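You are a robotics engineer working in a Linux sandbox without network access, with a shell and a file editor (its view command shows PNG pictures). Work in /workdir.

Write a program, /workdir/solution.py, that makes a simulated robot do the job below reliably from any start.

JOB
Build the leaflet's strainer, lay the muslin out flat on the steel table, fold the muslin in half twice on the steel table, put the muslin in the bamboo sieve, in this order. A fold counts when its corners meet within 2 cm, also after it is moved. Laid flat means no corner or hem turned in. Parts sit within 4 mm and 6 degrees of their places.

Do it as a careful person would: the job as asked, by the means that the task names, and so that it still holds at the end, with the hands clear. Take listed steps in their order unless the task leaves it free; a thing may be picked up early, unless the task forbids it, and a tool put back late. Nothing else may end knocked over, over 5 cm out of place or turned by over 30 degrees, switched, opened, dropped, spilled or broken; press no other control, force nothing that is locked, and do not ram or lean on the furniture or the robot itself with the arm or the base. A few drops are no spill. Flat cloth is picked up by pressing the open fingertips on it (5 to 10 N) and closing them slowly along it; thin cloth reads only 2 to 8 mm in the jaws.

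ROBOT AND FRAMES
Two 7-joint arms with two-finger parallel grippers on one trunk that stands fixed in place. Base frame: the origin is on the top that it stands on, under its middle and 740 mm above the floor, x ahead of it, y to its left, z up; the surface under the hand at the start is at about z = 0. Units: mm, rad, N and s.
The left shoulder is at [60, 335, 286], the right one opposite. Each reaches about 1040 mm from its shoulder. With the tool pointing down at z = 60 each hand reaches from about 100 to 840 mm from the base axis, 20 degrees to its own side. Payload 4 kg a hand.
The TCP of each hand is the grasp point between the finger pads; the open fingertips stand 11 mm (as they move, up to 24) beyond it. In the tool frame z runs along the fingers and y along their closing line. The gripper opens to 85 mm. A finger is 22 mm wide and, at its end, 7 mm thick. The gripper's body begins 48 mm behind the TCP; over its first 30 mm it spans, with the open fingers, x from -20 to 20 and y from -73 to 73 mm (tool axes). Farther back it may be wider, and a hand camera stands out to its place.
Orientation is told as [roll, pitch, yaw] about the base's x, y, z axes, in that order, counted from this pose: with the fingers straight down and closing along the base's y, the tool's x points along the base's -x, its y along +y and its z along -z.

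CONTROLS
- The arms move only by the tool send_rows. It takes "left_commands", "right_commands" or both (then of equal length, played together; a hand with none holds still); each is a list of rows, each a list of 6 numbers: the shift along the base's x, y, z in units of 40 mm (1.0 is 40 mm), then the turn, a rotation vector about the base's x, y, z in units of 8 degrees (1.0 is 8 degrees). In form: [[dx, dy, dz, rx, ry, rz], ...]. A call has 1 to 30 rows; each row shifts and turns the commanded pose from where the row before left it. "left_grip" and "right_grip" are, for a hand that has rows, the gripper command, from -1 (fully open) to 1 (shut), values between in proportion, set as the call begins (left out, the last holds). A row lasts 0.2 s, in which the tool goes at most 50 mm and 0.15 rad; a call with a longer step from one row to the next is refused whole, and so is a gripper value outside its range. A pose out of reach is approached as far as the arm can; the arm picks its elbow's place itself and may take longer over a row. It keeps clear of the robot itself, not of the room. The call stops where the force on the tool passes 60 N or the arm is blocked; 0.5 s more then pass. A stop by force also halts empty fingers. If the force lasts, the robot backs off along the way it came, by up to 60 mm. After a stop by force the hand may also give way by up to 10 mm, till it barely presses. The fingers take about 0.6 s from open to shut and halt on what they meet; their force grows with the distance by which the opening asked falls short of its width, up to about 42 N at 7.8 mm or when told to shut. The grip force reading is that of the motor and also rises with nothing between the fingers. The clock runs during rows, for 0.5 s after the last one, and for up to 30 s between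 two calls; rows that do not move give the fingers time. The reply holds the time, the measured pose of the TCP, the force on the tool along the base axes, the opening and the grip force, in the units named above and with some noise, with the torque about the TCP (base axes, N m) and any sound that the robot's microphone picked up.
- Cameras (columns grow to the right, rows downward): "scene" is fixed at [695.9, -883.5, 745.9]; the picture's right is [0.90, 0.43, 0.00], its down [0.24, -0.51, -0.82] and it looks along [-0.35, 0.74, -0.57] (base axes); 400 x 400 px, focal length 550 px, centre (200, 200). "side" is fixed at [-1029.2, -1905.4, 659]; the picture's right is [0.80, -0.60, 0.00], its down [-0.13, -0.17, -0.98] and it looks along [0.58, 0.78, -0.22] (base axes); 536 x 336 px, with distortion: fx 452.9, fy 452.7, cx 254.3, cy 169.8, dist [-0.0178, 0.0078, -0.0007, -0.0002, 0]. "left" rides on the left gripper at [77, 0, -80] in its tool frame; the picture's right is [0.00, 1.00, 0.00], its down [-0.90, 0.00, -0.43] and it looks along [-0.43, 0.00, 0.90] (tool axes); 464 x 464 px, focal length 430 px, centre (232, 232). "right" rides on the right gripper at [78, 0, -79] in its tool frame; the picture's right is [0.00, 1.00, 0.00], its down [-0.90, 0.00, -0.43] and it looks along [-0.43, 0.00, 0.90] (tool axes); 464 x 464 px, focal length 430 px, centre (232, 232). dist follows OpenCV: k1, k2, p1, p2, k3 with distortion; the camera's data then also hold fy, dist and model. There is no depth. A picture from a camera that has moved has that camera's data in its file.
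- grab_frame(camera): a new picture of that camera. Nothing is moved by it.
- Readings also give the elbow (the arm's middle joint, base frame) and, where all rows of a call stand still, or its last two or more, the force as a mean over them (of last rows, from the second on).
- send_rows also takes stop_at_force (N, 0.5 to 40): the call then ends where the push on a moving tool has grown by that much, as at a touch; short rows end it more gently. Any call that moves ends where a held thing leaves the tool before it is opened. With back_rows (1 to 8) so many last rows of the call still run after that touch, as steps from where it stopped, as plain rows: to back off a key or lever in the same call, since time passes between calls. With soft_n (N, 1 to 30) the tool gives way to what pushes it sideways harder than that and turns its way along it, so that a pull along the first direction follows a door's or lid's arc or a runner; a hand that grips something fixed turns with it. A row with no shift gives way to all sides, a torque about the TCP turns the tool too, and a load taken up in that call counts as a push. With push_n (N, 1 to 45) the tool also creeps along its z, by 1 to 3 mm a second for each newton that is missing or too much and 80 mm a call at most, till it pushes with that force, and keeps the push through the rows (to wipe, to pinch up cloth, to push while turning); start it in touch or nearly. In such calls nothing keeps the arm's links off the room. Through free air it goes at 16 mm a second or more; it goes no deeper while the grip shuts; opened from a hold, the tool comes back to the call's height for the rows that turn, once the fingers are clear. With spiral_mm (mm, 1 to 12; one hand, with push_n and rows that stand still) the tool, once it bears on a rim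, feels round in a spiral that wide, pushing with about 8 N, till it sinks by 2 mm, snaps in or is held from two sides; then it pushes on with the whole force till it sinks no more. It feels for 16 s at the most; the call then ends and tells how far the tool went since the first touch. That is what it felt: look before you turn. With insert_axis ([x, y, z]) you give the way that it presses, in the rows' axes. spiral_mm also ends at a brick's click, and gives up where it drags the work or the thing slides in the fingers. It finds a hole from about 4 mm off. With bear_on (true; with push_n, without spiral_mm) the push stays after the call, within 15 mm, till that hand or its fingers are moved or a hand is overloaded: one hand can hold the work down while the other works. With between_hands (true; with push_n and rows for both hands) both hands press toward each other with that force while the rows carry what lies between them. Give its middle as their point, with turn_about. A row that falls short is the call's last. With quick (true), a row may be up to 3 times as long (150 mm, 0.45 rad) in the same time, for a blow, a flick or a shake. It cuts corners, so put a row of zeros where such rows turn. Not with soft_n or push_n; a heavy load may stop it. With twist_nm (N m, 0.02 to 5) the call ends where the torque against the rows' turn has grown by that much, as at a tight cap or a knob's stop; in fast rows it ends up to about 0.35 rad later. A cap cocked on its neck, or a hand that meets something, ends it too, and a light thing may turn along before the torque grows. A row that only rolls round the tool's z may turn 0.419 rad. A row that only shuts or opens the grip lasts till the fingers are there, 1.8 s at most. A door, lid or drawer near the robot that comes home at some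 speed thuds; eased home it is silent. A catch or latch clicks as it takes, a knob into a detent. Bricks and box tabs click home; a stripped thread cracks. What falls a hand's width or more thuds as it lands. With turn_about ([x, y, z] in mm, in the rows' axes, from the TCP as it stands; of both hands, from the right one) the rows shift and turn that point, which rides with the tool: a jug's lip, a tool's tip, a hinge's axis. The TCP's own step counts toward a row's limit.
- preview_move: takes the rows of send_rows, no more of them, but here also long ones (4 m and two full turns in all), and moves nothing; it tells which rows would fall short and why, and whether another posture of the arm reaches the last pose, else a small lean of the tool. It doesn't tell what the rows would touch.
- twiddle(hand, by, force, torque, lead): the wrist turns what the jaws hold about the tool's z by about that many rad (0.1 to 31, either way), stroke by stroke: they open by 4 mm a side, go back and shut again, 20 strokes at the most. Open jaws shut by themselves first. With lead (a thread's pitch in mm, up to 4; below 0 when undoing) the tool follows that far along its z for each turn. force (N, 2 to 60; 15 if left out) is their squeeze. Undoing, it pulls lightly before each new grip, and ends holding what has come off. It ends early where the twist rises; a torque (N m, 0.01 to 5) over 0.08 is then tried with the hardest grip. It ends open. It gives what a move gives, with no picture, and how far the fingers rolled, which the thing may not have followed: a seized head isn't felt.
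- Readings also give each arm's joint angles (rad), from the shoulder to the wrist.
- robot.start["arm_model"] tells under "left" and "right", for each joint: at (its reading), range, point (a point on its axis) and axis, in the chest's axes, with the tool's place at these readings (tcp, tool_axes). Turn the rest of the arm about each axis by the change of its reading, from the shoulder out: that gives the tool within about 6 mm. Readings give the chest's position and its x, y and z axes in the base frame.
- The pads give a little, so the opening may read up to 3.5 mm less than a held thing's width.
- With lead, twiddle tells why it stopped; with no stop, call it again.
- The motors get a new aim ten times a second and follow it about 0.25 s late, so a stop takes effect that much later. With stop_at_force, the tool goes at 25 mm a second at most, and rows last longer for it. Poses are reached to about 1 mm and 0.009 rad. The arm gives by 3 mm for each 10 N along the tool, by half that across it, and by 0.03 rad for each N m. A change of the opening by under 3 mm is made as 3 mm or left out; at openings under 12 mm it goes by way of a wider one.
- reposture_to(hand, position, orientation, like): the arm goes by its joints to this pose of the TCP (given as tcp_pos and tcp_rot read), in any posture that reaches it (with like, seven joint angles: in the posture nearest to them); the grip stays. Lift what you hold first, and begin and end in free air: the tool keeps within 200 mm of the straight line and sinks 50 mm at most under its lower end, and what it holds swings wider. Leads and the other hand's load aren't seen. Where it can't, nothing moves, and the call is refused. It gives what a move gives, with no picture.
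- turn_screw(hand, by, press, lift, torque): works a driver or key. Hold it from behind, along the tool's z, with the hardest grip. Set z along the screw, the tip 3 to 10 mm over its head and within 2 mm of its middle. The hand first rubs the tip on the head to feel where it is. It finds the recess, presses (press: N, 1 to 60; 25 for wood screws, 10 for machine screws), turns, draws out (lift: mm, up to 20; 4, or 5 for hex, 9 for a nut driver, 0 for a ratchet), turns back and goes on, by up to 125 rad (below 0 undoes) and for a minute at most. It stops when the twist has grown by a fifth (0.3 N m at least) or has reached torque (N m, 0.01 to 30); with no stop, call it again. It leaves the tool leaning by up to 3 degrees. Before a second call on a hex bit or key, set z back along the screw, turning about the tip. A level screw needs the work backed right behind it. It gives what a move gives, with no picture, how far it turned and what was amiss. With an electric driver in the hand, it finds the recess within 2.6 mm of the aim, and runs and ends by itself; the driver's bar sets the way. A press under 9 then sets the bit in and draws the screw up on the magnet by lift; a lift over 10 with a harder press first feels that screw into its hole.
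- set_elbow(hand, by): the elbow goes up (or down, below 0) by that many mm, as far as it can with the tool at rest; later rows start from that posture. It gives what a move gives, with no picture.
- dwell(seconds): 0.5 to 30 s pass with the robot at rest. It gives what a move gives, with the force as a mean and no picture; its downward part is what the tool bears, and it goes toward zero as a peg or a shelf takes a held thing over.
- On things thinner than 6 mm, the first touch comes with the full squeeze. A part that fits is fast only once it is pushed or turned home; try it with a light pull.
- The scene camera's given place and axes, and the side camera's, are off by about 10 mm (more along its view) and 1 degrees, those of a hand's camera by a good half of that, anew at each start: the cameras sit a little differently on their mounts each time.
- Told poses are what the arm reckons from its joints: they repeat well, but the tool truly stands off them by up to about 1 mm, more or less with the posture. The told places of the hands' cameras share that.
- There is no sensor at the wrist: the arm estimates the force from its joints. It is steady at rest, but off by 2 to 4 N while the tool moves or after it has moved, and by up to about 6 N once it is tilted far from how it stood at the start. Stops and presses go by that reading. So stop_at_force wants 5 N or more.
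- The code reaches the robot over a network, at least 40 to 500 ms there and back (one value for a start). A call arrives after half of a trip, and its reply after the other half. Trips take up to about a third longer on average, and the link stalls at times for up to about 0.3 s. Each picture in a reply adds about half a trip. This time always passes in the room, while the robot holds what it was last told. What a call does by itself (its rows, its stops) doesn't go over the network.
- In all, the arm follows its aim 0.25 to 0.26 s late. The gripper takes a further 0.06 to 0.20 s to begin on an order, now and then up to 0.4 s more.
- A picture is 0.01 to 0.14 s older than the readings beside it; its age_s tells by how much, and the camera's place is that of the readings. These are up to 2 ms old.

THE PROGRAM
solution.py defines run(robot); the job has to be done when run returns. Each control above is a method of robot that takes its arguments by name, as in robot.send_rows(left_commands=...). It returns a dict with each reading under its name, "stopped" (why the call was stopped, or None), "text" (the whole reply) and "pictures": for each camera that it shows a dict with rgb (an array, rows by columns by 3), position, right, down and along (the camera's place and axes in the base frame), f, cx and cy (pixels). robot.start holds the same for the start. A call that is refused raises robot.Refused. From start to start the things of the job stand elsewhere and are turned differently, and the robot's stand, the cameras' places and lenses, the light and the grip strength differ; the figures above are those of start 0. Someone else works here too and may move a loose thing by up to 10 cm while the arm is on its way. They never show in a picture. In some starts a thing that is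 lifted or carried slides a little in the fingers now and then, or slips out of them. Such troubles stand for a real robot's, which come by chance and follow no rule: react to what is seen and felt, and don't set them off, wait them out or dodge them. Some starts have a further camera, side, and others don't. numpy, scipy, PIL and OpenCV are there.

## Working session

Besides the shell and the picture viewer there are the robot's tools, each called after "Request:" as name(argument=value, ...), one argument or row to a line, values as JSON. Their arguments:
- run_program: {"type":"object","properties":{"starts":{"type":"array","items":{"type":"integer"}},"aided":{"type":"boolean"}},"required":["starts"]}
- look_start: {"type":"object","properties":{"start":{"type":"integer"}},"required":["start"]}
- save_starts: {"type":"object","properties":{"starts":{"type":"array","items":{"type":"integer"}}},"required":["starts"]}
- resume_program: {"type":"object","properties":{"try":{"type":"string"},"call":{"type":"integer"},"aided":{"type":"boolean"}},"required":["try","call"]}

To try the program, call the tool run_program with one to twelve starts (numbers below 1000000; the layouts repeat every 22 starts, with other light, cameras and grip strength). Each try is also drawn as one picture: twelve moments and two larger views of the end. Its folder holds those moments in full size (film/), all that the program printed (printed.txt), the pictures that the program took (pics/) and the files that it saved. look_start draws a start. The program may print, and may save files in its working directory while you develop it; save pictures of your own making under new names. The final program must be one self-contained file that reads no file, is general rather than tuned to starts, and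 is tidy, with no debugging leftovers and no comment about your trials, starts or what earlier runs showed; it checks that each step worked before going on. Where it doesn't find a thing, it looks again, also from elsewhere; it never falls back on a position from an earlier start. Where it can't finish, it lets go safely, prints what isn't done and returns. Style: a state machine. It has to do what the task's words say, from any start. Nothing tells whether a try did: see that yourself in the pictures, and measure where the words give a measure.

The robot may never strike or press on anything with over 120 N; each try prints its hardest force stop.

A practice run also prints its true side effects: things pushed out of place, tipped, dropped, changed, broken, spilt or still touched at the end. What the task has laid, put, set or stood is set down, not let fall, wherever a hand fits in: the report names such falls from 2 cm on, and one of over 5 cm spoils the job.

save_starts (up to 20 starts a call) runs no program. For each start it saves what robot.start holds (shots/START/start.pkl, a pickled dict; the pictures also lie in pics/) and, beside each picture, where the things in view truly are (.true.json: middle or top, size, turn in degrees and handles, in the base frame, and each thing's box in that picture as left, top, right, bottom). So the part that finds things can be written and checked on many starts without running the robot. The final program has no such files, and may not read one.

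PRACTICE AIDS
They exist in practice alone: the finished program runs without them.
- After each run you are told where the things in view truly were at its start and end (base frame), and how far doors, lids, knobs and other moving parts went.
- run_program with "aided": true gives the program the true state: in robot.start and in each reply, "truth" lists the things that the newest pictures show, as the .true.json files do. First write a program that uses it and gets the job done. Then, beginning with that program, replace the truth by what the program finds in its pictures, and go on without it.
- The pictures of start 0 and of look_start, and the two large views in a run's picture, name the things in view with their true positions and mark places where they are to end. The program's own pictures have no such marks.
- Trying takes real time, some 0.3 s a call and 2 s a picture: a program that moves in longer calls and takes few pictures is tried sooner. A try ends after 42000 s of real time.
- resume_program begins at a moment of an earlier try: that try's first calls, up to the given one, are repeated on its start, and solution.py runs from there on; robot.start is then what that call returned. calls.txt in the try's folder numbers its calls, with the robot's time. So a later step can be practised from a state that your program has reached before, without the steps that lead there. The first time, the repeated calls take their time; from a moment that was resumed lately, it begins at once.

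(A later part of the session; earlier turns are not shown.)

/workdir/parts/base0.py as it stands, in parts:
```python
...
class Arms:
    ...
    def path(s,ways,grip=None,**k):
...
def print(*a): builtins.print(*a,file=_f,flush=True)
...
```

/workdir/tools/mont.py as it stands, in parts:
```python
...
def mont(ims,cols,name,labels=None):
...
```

View /workdir/tmp/v.png

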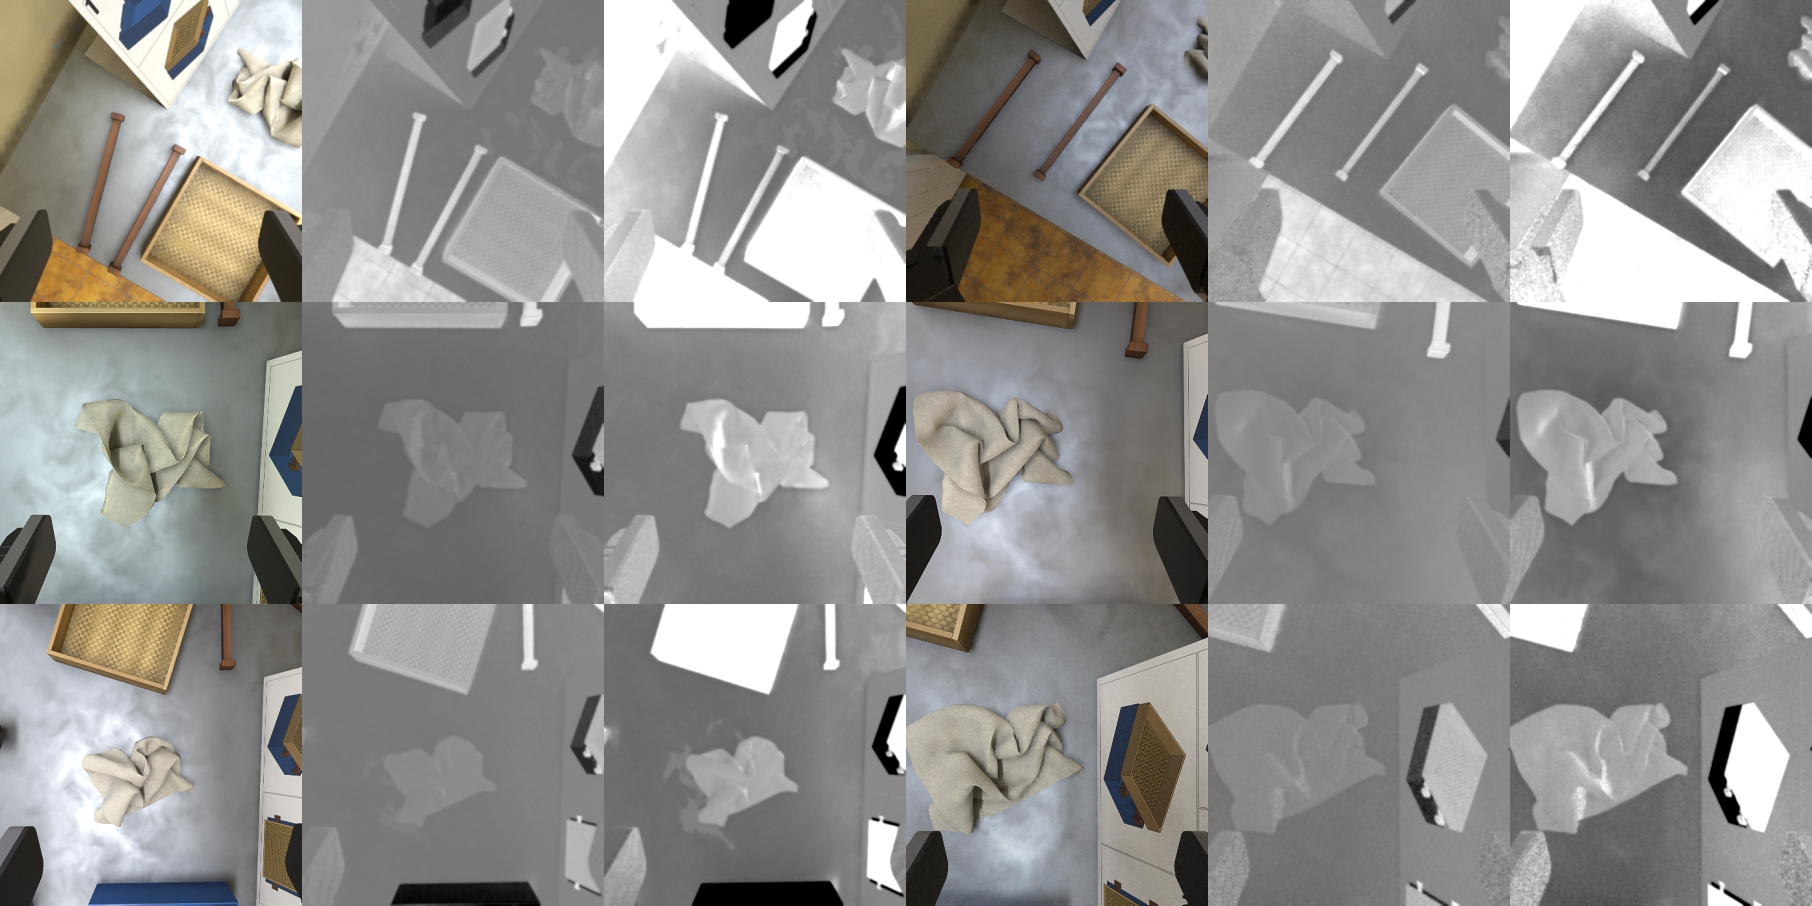

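```bash
cd /workdir && ls -la . parts tools runs | head -120 && cat parts/base0.py
```

```text
.:
total 44
drwxr-xr-x  9 agent agent 4096 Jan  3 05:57 .
drwxr-xr-x 22 root  root  4096 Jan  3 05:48 ..
drwxr-xr-x  2 agent agent 4096 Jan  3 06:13 parts
drwxr-xr-x  2 agent agent 4096 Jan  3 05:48 pics
drwxr-xr-x 25 agent agent 4096 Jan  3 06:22 runs
drwxr-xr-x 42 agent agent 4096 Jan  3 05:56 shots
-rw-r--r--  1 agent agent 6062 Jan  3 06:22 solution.py
drwxr-xr-x  3 agent agent 4096 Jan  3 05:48 start0
drwxr-xr-x  2 agent agent 4096 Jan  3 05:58 tmp
drwxr-xr-x  2 agent agent 4096 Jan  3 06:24 tools

parts:
total 20
drwxr-xr-x 2 agent agent 4096 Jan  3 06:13 .
drwxr-xr-x 9 agent agent 4096 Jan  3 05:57 ..
-rw-r--r-- 1 agent agent 3372 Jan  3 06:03 abuild.py
-rw-r--r-- 1 agent agent 3921 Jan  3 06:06 base0.py
-rw-r--r-- 1 agent agent 1401 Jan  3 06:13 cl0.py

runs:
total 100
drwxr-xr-x 25 agent agent 4096 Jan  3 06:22 .
drwxr-xr-x  9 agent agent 4096 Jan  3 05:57 ..
drwxr-xr-x  4 agent agent 4096 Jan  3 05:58 003_start0
drwxr-xr-x  4 agent agent 4096 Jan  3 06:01 004_start0
drwxr-xr-x  4 agent agent 4096 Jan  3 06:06 005_start0
drwxr-xr-x  4 agent agent 4096 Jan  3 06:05 005_start1
drwxr-xr-x  4 agent agent 4096 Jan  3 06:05 005_start13
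drwxr-xr-x  4 agent agent 4096 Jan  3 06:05 005_start20
drwxr-xr-x  4 agent agent 4096 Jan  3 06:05 005_start4
drwxr-xr-x  4 agent agent 4096 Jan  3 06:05 005_start8
drwxr-xr-x  4 agent agent 4096 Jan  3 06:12 006_start0
drwxr-xr-x  4 agent agent 4096 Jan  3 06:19 007_start11
drwxr-xr-x  4 agent agent 4096 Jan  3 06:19 007_start16
drwxr-xr-x  4 agent agent 4096 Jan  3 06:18 007_start21
drwxr-xr-x  4 agent agent 4096 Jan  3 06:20 007_start8
drwxr-xr-x  4 agent agent 4096 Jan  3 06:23 008_start1
drwxr-xr-x  4 agent agent 4096 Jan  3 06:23 008_start12
drwxr-xr-x  4 agent agent 4096 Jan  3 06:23 008_start14
drwxr-xr-x  4 agent agent 4096 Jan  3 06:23 008_start15
drwxr-xr-x  4 agent agent 4096 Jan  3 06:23 008_start17
drwxr-xr-x  4 agent agent 4096 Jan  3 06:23 008_start2
drwxr-xr-x  4 agent agent 4096 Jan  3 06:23 008_start20
drwxr-xr-x  4 agent agent 4096 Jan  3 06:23 008_start3
drwxr-xr-x  4 agent agent 4096 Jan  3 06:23 008_start7
drwxr-xr-x  4 agent agent 4096 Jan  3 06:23 008_start9

tools:
total 28
drwxr-xr-x 2 agent agent 4096 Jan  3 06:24 .
drwxr-xr-x 9 agent agent 4096 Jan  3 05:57 ..
-rw-r--r-- 1 agent agent 1032 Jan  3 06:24 col.py
-rw-r--r-- 1 agent agent 1282 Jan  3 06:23 grip.py
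-rw-r--r-- 1 agent agent  712 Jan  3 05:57 mont.py
-rw-r--r-- 1 agent agent  834 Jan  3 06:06 pk.py
-rw-r--r-- 1 agent agent  712 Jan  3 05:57 summ.py
import numpy as np, cv2, pickle, time
from scipy.spatial.transform import Rotation as Rot
np.set_printoptions(precision=1,suppress=True,linewidth=200)
HANDS=('left','right')
def rot_of(q): return Rot.from_euler('xyz',np.radians([q[5],q[4],q[3]]))
def pose(p,yaw=0,pitch=0,roll=0): return np.array([p[0],p[1],p[2],yaw,pitch,roll],float)
def gcmd(w): return float(np.clip(1-2*w/85,-1,1))
class Arms:
    def __init__(s,robot):
        s.r=robot; s.last=robot.start; s.n=0; s.cmd={}; s.truth=robot.start.get('truth')
        if 'left_tcp_pos' not in s.last: s.last=robot.dwell(seconds=0.5)
        for h in HANDS:
            j=s.last[h+'_joint angles'][6]
            s.cmd[h]=pose((0,0,0),np.degrees(2.45-j)*(1 if h=='left' else -1)); s.cmd[h]=s.meas(h)
    def meas(s,h):
        r,p,y=np.degrees(s.last[h+'_tcp_rot']); y0=s.cmd[h][3]
        return pose(s.last[h+'_tcp_pos'],y0+(y-y0+180)%360-180,p,r)
    def pos(s,h): return np.array(s.last[h+'_tcp_pos'],float)
    def force(s,h): return np.array(s.last[h+'_contact_force'],float)
    def width(s,h): return s.last[h+'_gripper_width']
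    def path(s,ways,grip=None,**k):
        n=len(next(iter(ways.values())))
        for i in range(0,n,30):
            a={}
            for h,w in ways.items():
                rows=[];q0=s.cmd[h]
                for q in w[i:i+30]:
                    rows.append([float(v) for v in np.r_[(q[:3]-q0[:3])/40,np.degrees((rot_of(q)*rot_of(q0).inv()).as_rotvec())/8]]);q0=q
                a[h+'_commands']=rows; s.cmd[h]=np.array(q0,float)
            for h,g in (grip or {}).items(): a[h+'_grip']=gcmd(g)
            r=s.last=s.r.send_rows(**a,**k); s.n+=1
            extra=[l for l in r['text'].split('\n') if not l.startswith(('left_','right_','t:','chest','left joints','right joints'))]
            if extra: print('   !',s.n,extra)
            if r['stopped']:
                print('   stopped',r['stopped'])
                for h in ways: s.cmd[h]=s.meas(h)
                break
        return r
    def move(s,step=45,turn=8,grip=None,hold=0,n=1,left=None,right=None,**k):
        goals={h:np.array(q,float) for h,q in (('left',left),('right',right)) if q is not None}
        for h in grip or {}: goals.setdefault(h,s.cmd[h])
        n=max(n,int(np.ceil(max(max(np.linalg.norm((q-s.cmd[h])[:3])/step,np.linalg.norm((q-s.cmd[h])[3:])/turn) for h,q in goals.items()))))
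        return s.path({h:[s.cmd[h]+(q-s.cmd[h])*min(1,i/n) for i in range(1,n+1+hold)] for h,q in goals.items()},grip,**k)
    def go(s,h,q,**k): return s.move(**{h:q},**k)
    def by(s,h,d,**k): return s.go(h,s.cmd[h]+pose(d),**k)
    def show(s,tag,*hs):
        for h in hs or HANDS: print(tag,s.n,'t',s.last['t'],h,'at',s.meas(h),'err',s.meas(h)-s.cmd[h],'F',s.force(h),'w',s.width(h),s.last[h+'_gripper_force'],'j',s.last[h+'_joint angles'])
    def snap(s,cam,name):
        r=s.r.grab_frame(camera=cam); s.n+=1; s.truth=r.get('truth')
        r['arms']={k:v for k,v in s.last.items() if k!='pictures'}
        pickle.dump(r,open(f'{name}.pkl','wb'))
        return r
    def things(s,name,truth=None): return [t for t in truth or s.last['truth'] if t['name']==name and 'centre' in t]
import builtins
_f=open('log.txt','w')
def print(*a): builtins.print(*a,file=_f,flush=True)
def cloth(A,tag=''):
    T=A.things('muslin')
    if not T: print(tag,'no muslin'); return None
    m=T[0]; print(tag,A.n,'t',A.last['t'],'real %.0f'%(time.time()-T0),m['own_corners'],m['top_z'],m['lies_open']); return np.array(m['own_corners'])
T0=time.time()
def pinch(A,h,p,yaw,w=40,pitch=0,steps=(20,0),push=6):
    A.go(h,pose((p[0],p[1],90),yaw,pitch),grip={h:w})
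    A.go(h,pose((p[0],p[1],32),yaw,pitch))
    A.by(h,(0,0,-20),step=3,stop_at_force=5); A.show('touch',h)
    A.by(h,(0,0,0),n=3,push_n=push); A.show('push',h)
    A.snap(h,f'p{A.n:03d}')
    for s in steps:
        A.move(grip={h:s},n=2,push_n=push); A.show('close',h)
    A.snap(h,f'p{A.n:03d}')
```

```bash
cd /workdir && cat parts/abuild.py parts/cl0.py && cat tools/pk.py tools/mont.py
```

```text
def abuild(A):
    def look(name):
        for cam in ('side','scene','left','right'):
            r=A.r.grab_frame(camera=cam); A.n+=1
            T=A.things(name,r['truth'])
            if len(T)>=(2 if name=='sieve batten' else 1): return T
        return T
    def get(name):
        T=A.things(name)
        return T if len(T)>=(2 if name=='sieve batten' else 1) else look(name)
    P=get('blue syrup pan')[0]
    def loose(): return sorted([b for b in get('sieve batten') if b['centre'][2]<60],key=lambda t:t['centre'][0])
    spot=None
    for it in range(8):
        B=loose()
        if not B: break
        side=-1 if len(B)==2 else 1
        c=B[0]['centre']; yaw=B[0]['yaw']%180-180
        if spot is None: spot=(c,yaw)
        if np.hypot(c[0]-60,c[1]+335)<np.hypot(spot[0][0]-60,spot[0][1]+335)+25:
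            A.go('left',pose((250,600,300),90,0))
            A.go('right',pose((min(c[0],400),c[1],250),yaw,25),grip={'right':45})
            A.go('right',pose((c[0],c[1],130),yaw,25))
            B=loose();c=B[0]['centre']; yaw=B[0]['yaw']%180-180
            A.go('right',pose((c[0],c[1],130),yaw,25))
            A.go('right',pose((c[0],c[1],29),yaw,25),hold=1)
            A.move(grip={'right':0}); A.show('shut','right')
            if A.by('right',(0,0,110))['stopped']: continue
            g=np.array(P['centre'])+[0,55*side,0]
            if A.go('right',pose((g[0]-20,-50,135),-40,25))['stopped']: continue
            if A.go('right',pose((g[0],g[1],135),0,25))['stopped']: continue
            A.move(right=pose((g[0],g[1],110),0,25),hold=2)
            b=max(get('sieve batten'),key=lambda t:t['centre'][2]);print('held',b)
            A.by('right',(g[0]-b['centre'][0],g[1]-b['centre'][1],0))
            A.by('right',(0,0,-25),step=2,stop_at_force=6); A.show('touch','right')
            A.move(grip={'right':45}); A.by('right',(0,0,60)); print(get('sieve batten'))
        else:
            d=c; y2=B[0]['yaw']%180; c,yaw=spot
            A.go('left',pose((d[0],d[1],200),y2,0),grip={'left':45})
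            B=loose();d=B[0]['centre'];y2=B[0]['yaw']%180
            A.go('left',pose((d[0],d[1],130),y2,0)); A.go('left',pose((d[0],d[1],27),y2,0),hold=1)
            A.move(grip={'left':0});A.show('shut','left'); A.by('left',(0,0,15))
            A.go('left',pose((c[0],c[1],42),yaw+180,0));A.by('left',(0,0,-15));A.move(grip={'left':45});A.by('left',(0,0,100))
    A.go('left',pose((350,550,300),90,0))
    for it in range(3):
        S=get('bamboo sieve')[0]
        a=(S['yaw']+65)%90-65; n=np.array([np.sin(np.radians(a)),-np.cos(np.radians(a)),0]); g=np.array(S['centre'])+n*104
        A.go('right',pose((g[0],g[1],150),a,0),grip={'right':35})
        if get('bamboo sieve')[0]['centre']!=S['centre']: continue
        A.go('right',pose((g[0],g[1],35),a,0),hold=1)
        A.move(grip={'right':0});A.show('shut','right')
        if A.by('right',(0,0,110))['stopped']: continue
        A.go('right',pose((P['centre'][0],P['centre'][1]-104,145),0,0),hold=2);A.show('hover','right');print(get('bamboo sieve'))
        A.by('right',(0,0,-35),step=2,stop_at_force=6); A.show('touch','right')
        A.move(grip={'right':35}); A.by('right',(0,0,60)); break
    m=get('muslin')[0]['centre']
    A.move(right=pose((m[0],m[1],300),0,20),left=pose((300,350,330),0,20),grip={'right':85,'left':85}); A.snap('right','done')
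    print('calls',A.n)
SH={'left':np.array([60,335,286.]),'right':np.array([60,-335,286.])}
def reach(h,q): return np.linalg.norm(q[:3]+rot_of(q).apply([0,0,310])-SH[h])
def lean(h,p,yaw,pref=0,roll=0):
    for a in sorted(range(-40,41,2),key=lambda a:abs(a-pref)):
        q=pose(p,yaw,a,roll)
        if 262<reach(h,q)<720: return q
    return pose(p,yaw,pref,roll)
def snaps(A,tag,*cams):
    for c in cams: A.snap(c,f'p{A.n:03d}_{tag}')
def pinch(A,h,p,yaw,w=40,pref=0,steps=(0,),push=6):
    q=lean(h,(p[0],p[1],32),yaw,pref)
    A.go(h,q+pose((0,0,60)),grip={h:w})
    A.go(h,q)
    A.by(h,(0,0,-20),step=3,stop_at_force=5); A.show('touch',h)
    A.by(h,(0,0,0),n=2,push_n=push)
    for s in steps:
        A.move(grip={h:s},n=2,push_n=push); A.show('close',h)
    A.cmd[h]=A.meas(h)
    A.by(h,(0,0,8)); A.show('lift',h)
def both(A,d,**k): return A.move(left=A.cmd['left']+pose(d),right=A.cmd['right']+pose(d),**k)
def top(A,tag,c):
    A.move(left=pose((330,450,300),90),right=pose((c[0],c[1],400),0,20),grip={'right':85});snaps(A,tag,'right');A.by('right',(0,0,0));return cloth(A,tag)
def arc(A,ends,H,n=24):
    ways={}
    for h,e in ends.items():
        s=A.cmd[h].copy(); ways[h]=[]
        for i in range(1,n+1):
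            u=(1-np.cos(np.pi*i/n))/2
            ways[h].append(s+(e-s)*u+pose((0,0,H*(1-abs(2*u-1)**1.3))))
    return A.path(ways)
def U(v): v=np.array(v,float)[:2]; return v/np.linalg.norm(v)
import sys,pickle,cv2,numpy as np,glob,os
sys.path.insert(0,'tools')
from mont import mont
cols=int(sys.argv[1]); sc=float(sys.argv[2]); names=sys.argv[3:]
ims=[]
for n in names:
    r=pickle.load(open(n,'rb'))
    cam,p=list(r['pictures'].items())[0]
    im=cv2.resize(p['rgb'],None,fx=sc,fy=sc,interpolation=cv2.INTER_CUBIC if sc>1 else cv2.INTER_AREA)
    for t in r.get('truth') or []:
        for i,c in enumerate(t.get('own_corners',[])):
            d=np.array(c)-p['position']; z=d@p['along']
            if z>0: cv2.circle(im,(int(sc*(p['cx']+p['f']*(d@p['right'])/z)),int(sc*(p['cy']+p['f']*(d@p['down'])/z))),4,[(255,0,0),(0,200,0),(0,0,255),(255,0,255)][i],1)
    if cam in('left','right'): im=im[::-1,::-1]
    ims.append(im)
mont(ims,cols,'tmp/v.png',[n.split('/')[-2][-7:]+' '+os.path.basename(n)[:-4] for n in names])
import pickle,numpy as np,cv2,sys
def mont(ims,cols,name,labels=None):
    h=max(i.shape[0] for i in ims);w=max(i.shape[1] for i in ims)
    rows=(len(ims)+cols-1)//cols
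    M=np.zeros((rows*h,cols*w,3),np.uint8)
    for k,i in enumerate(ims):
        if i.ndim==2: i=np.dstack([i]*3)
        i=np.ascontiguousarray(i).copy()
        if labels: cv2.putText(i,str(labels[k]),(3,16),0,0.55,(255,0,0),2)
        M[k//cols*h:k//cols*h+i.shape[0],k%cols*w:k%cols*w+i.shape[1]]=i
    cv2.imwrite(name,M[...,::-1])
if __name__=='__main__':
    for a,b in((0,12),(12,24)):
        mont([pickle.load(open(f'shots/{s}/start.pkl','rb'))['pictures']['scene']['rgb'] for s in range(a,b)],4,f'tmp/sc{a}.png',list(range(a,b)))
```

```bash
cd /workdir && tail -30 solution.py && ls runs/008_start1 && python3 tools/pk.py 4 0.8 runs/008_start{1,9,14}/s{0,1,2,3}.pkl && cat tools/col.py tools/grip.py
```

```text
    for s in steps:
        A.move(grip={h:s},n=2,push_n=push); A.show('close',h)
    A.snap(h,f'p{A.n:03d}')
SH={'left':np.array([60,335,286.]),'right':np.array([60,-335,286.])}
def az(h,p): return np.degrees(np.arctan2(p[1]-SH[h][1],p[0]-SH[h][0]))
def view(h,c,z,yaw,pitch=25.5):
    q=pose((0,0,0),yaw,pitch); q[:3]=np.array([c[0],c[1],z])-rot_of(q).apply([-77,0,80]); return q
def home(A,h,q):
    s=-1 if h=='left' else 1
    a=az(h,q[:3]+rot_of(q).apply([0,0,310]))
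    A.last=A.r.reposture_to(hand=h,position=[float(v) for v in q[:3]],orientation=[float(v) for v in rot_of(q).as_euler('xyz')],like=[s*np.radians(a),0.2,0,1.6,0,1.3,s*np.radians(q[3]-a-180)])
    A.cmd[h]=q; A.show('home',h); A.cmd[h]=A.meas(h)
def run(robot):
    A=Arms(robot)
    pickle.dump(robot.start,open('start.pkl','wb'))
    B=sorted(A.things('sieve batten'),key=lambda t:t['centre'][0]); S=A.things('bamboo sieve')[0]['centre']; P=A.things('blue syrup pan')[0]['centre']; M=A.things('muslin')[0]['centre']
    home(A,'left',view('left',(450,260),540,120)); home(A,'right',view('right',(400,-300),540,240))
    A.snap('left','s0');A.snap('right','s1')
    A.move(left=view('left',(250,300),540,90),right=view('right',(330,-40),540,270),hold=2);A.show('s')
    A.snap('left','s2');A.snap('right','s3')
    for i,(yaw,z) in enumerate(((90,330),(180,440),(270,330))):
        A.move(left=view('left',S,z+42,yaw),right=view('right',P,z+75,360-yaw),hold=2);A.show('c')
        A.snap('left',f'cl{i}');A.snap('right',f'cr{i}')
    A.move(left=view('left',B[1]['centre'],380,B[1]['yaw']%180+90),right=view('right',M,380,270),hold=2);A.show('b');A.snap('left','b1');A.snap('right','m0')
    A.move(left=view('left',B[0]['centre'],380,B[0]['yaw']%180+90),right=view('right',np.array(M)+[80,0,0],380,270),hold=2);A.show('b');A.snap('left','b0');A.snap('right','m1')
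    if P[0]<300:
        A.move(left=pose((350,200,80),180),right=pose((350,-200,200),450-360,-60),hold=2,grip={'left':40});A.show('g');A.snap('right','g0')
        A.move(left=pose((350,200,80),90),hold=2);A.snap('right','g1')
        A.move(left=pose((350,400,300),90),right=pose((400,-100,200),165,-55),hold=2);A.snap('right','g2')
        A.move(left=pose((200,250,400),225,-30),hold=2);A.snap('left','g3')
b0.pkl
b1.pkl
calls.txt
cl0.pkl
cl1.pkl
cl2.pkl
cr0.pkl
cr1.pkl
cr2.pkl
film
film.png
g0.pkl
g1.pkl
g2.pkl
g3.pkl
log.txt
m0.pkl
m1.pkl
pics
printed.txt
s0.pkl
s1.pkl
s2.pkl
s3.pkl
solution.py
start.pkl
import pickle,numpy as np,cv2,sys,glob
sys.path.insert(0,'tools')
from mont import mont
from scipy.spatial.transform import Rotation as Rot
np.set_printoptions(precision=2,suppress=True,linewidth=200)
ims=[]
for s,n in ((1,'s0'),(3,'s0'),(1,'m0'),(3,'m1'),(9,'s3'),(15,'m1')):
    r=pickle.load(open(f'runs/008_start{s}/{n}.pkl','rb')); p=list(r['pictures'].values())[0]
    L=np.log(cv2.GaussianBlur(p['rgb'].astype(np.float32),(0,0),1)+8)
    ims+=[p['rgb'],np.clip(128+(L[...,0]-L[...,1])*300,0,255).astype(np.uint8),np.clip(128+(L[...,1]-L[...,2])*500,0,255).astype(np.uint8)]
mont([cv2.resize(i,None,fx=.65,fy=.65,interpolation=cv2.INTER_AREA) for i in ims],6,'tmp/v.png')
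for f in sorted(glob.glob('runs/008_start3/[sc][0-9lr]*.pkl')):
    r=pickle.load(open(f,'rb')); h,p=list(r['pictures'].items())[0]; a=r['arms']
    R=Rot.from_euler('xyz',a[h+'_tcp_rot']); C=Rot.from_matrix(np.array([p['right'],p['down'],p['along']]).T)
    print(h,R.inv().apply(p['position']-a[h+'_tcp_pos']),(R.inv()*C).as_euler('xyz',degrees=True))
import pickle,numpy as np,cv2,sys
sys.path.insert(0,'tools')
from mont import mont
from scipy.spatial.transform import Rotation as Rot
ims=[]
def pr(p,c,sc):
    d=np.array(c)-p['position']; z=d@p['along']
    return (int(sc*(p['cx']+p['f']*(d@p['right'])/z)),int(sc*(p['cy']+p['f']*(d@p['down'])/z)))
for n,h,ax,flip in (('runs/008_start1/g0.pkl','left',0,1),('runs/008_start1/g1.pkl','left',1,1),('shots/20/start.pkl','right',0,0),('runs/008_start1/g2.pkl',None,0,1)):
    r=pickle.load(open(n,'rb')); p=r['pictures'].get('scene') or r['pictures']['right']; a=r.get('arms',r); sc=1.6 if flip else 1.85
    im=cv2.resize(p['rgb'],None,fx=sc,fy=sc,interpolation=cv2.INTER_CUBIC); im=(255*(im/255.)**0.6).astype(np.uint8)
    if h:
        R=Rot.from_euler('xyz',a[h+'_tcp_rot']); o=np.array(a[h+'_tcp_pos'])
        for u in range(-125,126,25):
            for z in range(-25,301,25):
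                v=np.zeros(3); v[ax]=u; v[2]=z
                cv2.circle(im,pr(p,o+R.apply(v),sc),2,(255,0,0) if u%100==0 and z%100==0 else (0,255,0),-1)
    else:
        for x in range(-100,126,25):
            for z in range(0,200,25): cv2.circle(im,pr(p,(0,x,z),sc),2,(255,0,0) if x%100==0 and z%100==0 else (0,255,0),-1)
    ims.append(im[::-1,::-1] if flip else im)
mont(ims,2,'tmp/v.png')
```

View /workdir/tmp/v.png

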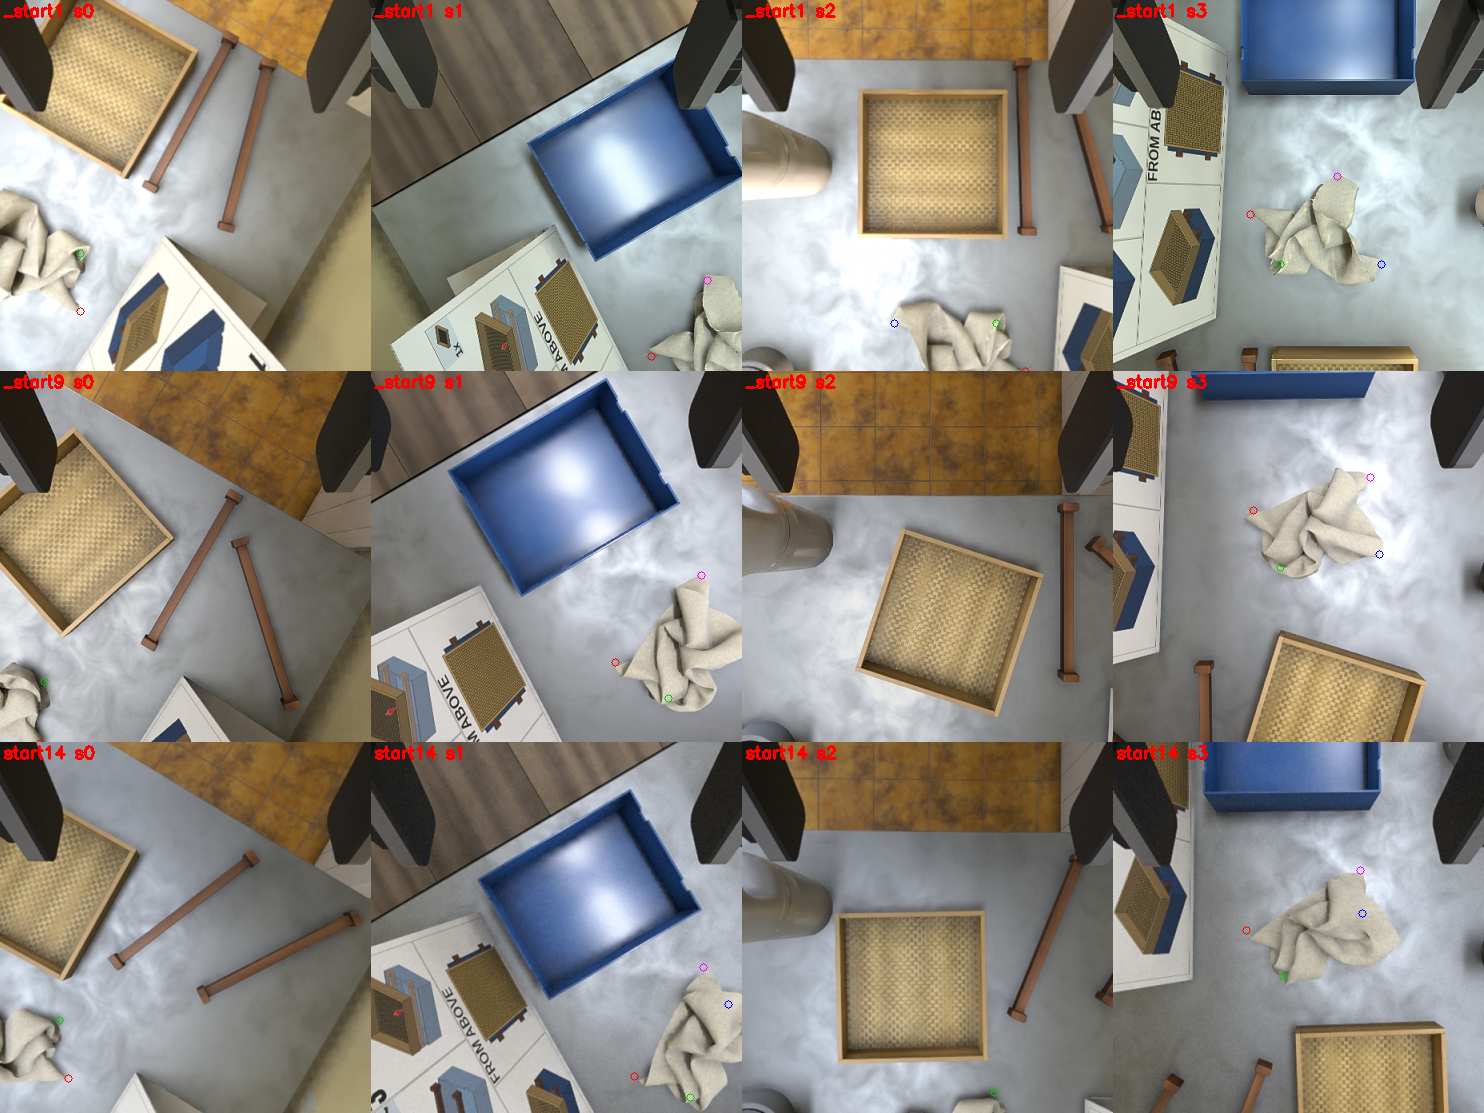

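View /workdir/start0/pics/000_scene.png

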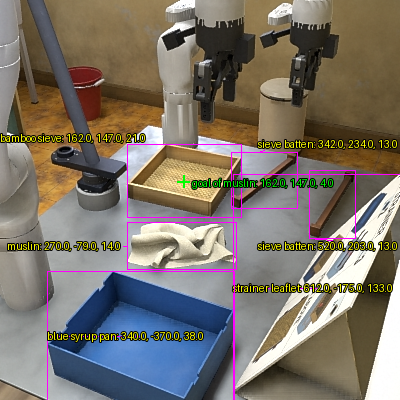

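```bash
cd /workdir && python3 - <<'E'
import pickle,numpy as np,cv2,sys
sys.path.insert(0,'tools')
from mont import mont
r=pickle.load(open('runs/008_start9/start.pkl','rb'))
for t in r['truth']: print({k:v for k,v in t.items() if k not in('box',)})
print(r['arm_model']['right'])
ims=[]
for n in ('runs/008_start9/b0.pkl','runs/008_start9/cr0.pkl','runs/008_start9/cl0.pkl'):
    p=list(pickle.load(open(n,'rb'))['pictures'].values())[0]; ims.append(cv2.resize(p['rgb'],None,fx=1.3,fy=1.3,interpolation=cv2.INTER_CUBIC))
print({k:v for k,v in p.items() if k!='rgb'})
mont(ims,3,'tmp/v.png')
E
cat runs/008_start9/log.txt | cut -c1-230 | head -8
```

```text
{'name': 'sieve batten', 'centre': [466.0, 250.0, 13.0], 'size': [267.0, 24.0, 26.0], 'yaw': -90.0, 'tilt': 0, 'foot_top_z': [0.0, 26.0]}
{'name': 'sieve batten', 'centre': [602.0, 236.0, 13.0], 'size': [267.0, 24.0, 26.0], 'yaw': 137.0, 'tilt': 0, 'foot_top_z': [0.0, 26.0]}
{'name': 'bamboo sieve', 'centre': [284.0, 208.0, 21.0], 'size': [216.0, 216.0, 42.0], 'yaw': 72.0, 'tilt': 0, 'foot_top_z': [0.0, 42.0]}
{'name': 'muslin', 'centre': [299.0, -77.0, 16.0], 'corners': [[204.0, -40.0, 4.0], [217.0, -161.0, 1.0], [401.0, -110.0, 1.0], [353.0, -16.0, 28.0]], 'top_z': 57.0, 'own_corners': [[401.0, -110.0, 1.0], [358.0, -21.0, 2.0], [204.0, -40.0, 4.0], [217.0, -161.0, 1.0]], 'lies_open': 0.21}
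{'name': 'steel table', 'top': [320.0, -55.0, 0.0], 'size': [899.0, 810.0], 'yaw': 90.0}
{'name': 'bamboo sieve', 'top': [284.0, 208.0, 4.0], 'size': [198.0, 198.0], 'yaw': -108.0}
{'name': 'strainer leaflet', 'centre': [620.0, -114.0, 133.0], 'size': [420.0, 193.0, 265.0], 'yaw': -93.0, 'tilt': 0, 'foot_top_z': [0.0, 265.0]}
{'name': 'light switch rocker', 'centre': [735.0, 150.0, 453.0], 'handles': [[735.0, 150.0, 433.0]], 'moves': 'turns', 'axis': [0.0, -1.0, 0.0], 'pivot': [736.0, 150.0, 453.0], 'now': 7.0, 'shut_open': [-7.0, 7.0]}
{'name': 'blue syrup pan', 'centre': [340.0, -370.0, 38.0], 'size': [240.0, 190.0, 75.0], 'yaw': 0.0, 'tilt': 0, 'foot_top_z': [0.0, 75.0]}
{'at': [0.07819, 0.39165, -0.6168, 1.49383, 0.23038, 1.32802, 2.42671], 'range': [[-3.05433, 3.05433], [-2.19911, 2.19911], [-3.05433, 3.05433], [0.03491, 2.53073], [-3.05433, 3.05433], [-2.04204, 2.04204], [-3.05433, 3.05433]], 'point': [[60.0, -330.0, -128.3], [60.4, -335.4, 0.0], [141.0, -335.4, 194.5], [217.2, -324.3, 390.4], [366.3, -186.8, 341.9], [443.9, -119.3, 316.5], [444.1, -119.2, 149.1]], 'axis': [[0.0, 0.0, 1.0], [-0.078, 0.997, 0.0], [-0.3805, -0.0298, -0.9243], [-0.5967, 0.7715, 0.2208], [-0.7337, -0.6359, 0.2393], [-0.6551, 0.7555, -0.0009], [-0.0015, -0.0001, 1.0]], 'slides': [False, False, False, False, False, False, False], 'tcp': [444.3, -119.2, 7.0], 'tool_axes': [[-1.0, 0.0006, -0.0015], [0.0006, 1.0, 0.0001], [0.0015, 0.0001, -1.0]]}
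{'position': array([283.2, 207. , 371.2]), 'right': array([-1.    ,  0.0012, -0.0046]), 'down': array([0.0012, 1.    , 0.001 ]), 'along': array([ 0.0046,  0.001 , -1.    ]), 'f': 429.6, 'cx': 232.0, 'cy': 232.0, 'age_s': 0.017}
home 0 t 4.3 left at [432.6 290.7 434.8 120.   25.5   0.1] err [ 0.1  0.3  0.2  0.  -0.   0.1] F [ 0.3 -0.5 -3.3] w 85.3 0.1 j [-0.635, 0.014, -0.391, 1.534, -0.424, 1.473, 1.307]
home 0 t 8.1 right at [ 382.7 -330.5  434.5  240.1   25.4   -0.1] err [ 0.2 -0.1 -0.1  0.1 -0.1 -0.1] F [-0.8 -0.9  1.4] w 85.3 0.1 j [-0.12, -0.087, 0.274, 1.627, -0.415, 1.543, 1.443]
s 3 t 11.3 left at [250.4 334.  435.2  89.9  25.3  -0.2] err [ 0.4 -1.1  0.6 -0.1 -0.2 -0.2] F [2.8 0.1 0. ] w 85.3 0.1 j [-0.74, -0.19, -0.082, 1.71, -0.38, 1.881, 2.162]
s 3 t 11.3 right at [329.7 -74.6 434.1 269.7  25.7   0. ] err [-0.3  0.5 -0.5 -0.3  0.2  0. ] F [-0.9 -0.3  0.5] w 85.3 0.1 j [0.234, -0.042, -0.173, 1.592, -0.422, 1.415, 1.187]
c 6 t 15.0 left at [283.1 242.3 267.1  89.8  25.4  -0.2] err [-0.9 -0.8  0.5 -0.2 -0.1 -0.2] F [ 1.5  0.9 -0.6] w 85.3 0.0 j [-0.572, -0.105, -0.328, 2.196, -0.497, 1.206, 2.04]
c 6 t 15.0 right at [ 338.5 -404.6  299.6  269.8   25.6    0.2] err [-1.5  0.5 -0.  -0.2  0.1  0.2] F [-1.  -1.4 -0.4] w 85.3 0.1 j [-0.278, 0.138, 0.426, 1.85, -0.396, 1.477, 2.374]
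c 9 t 19.9 left at [248.4 208.1 376.8 180.   25.7  -0.1] err [-0.5  0.1  0.2 -0.   0.2 -0.1] F [ 1.9  0.9 -1.7] w 85.3 0.0 j [-0.881, -0.887, -0.44, 2.035, -0.552, 1.517, 0.433]
c 9 t 19.9 right at [ 304.3 -369.4  409.8  180.    25.5    0.1] err [-0.6  0.6  0.2 -0.  -0.   0.1] F [ 1.7  0.4 -0.2] w 85.3 0.0 j [-0.569, -0.485, -0.089, 1.955, -0.251, 1.278, 0.504]
```

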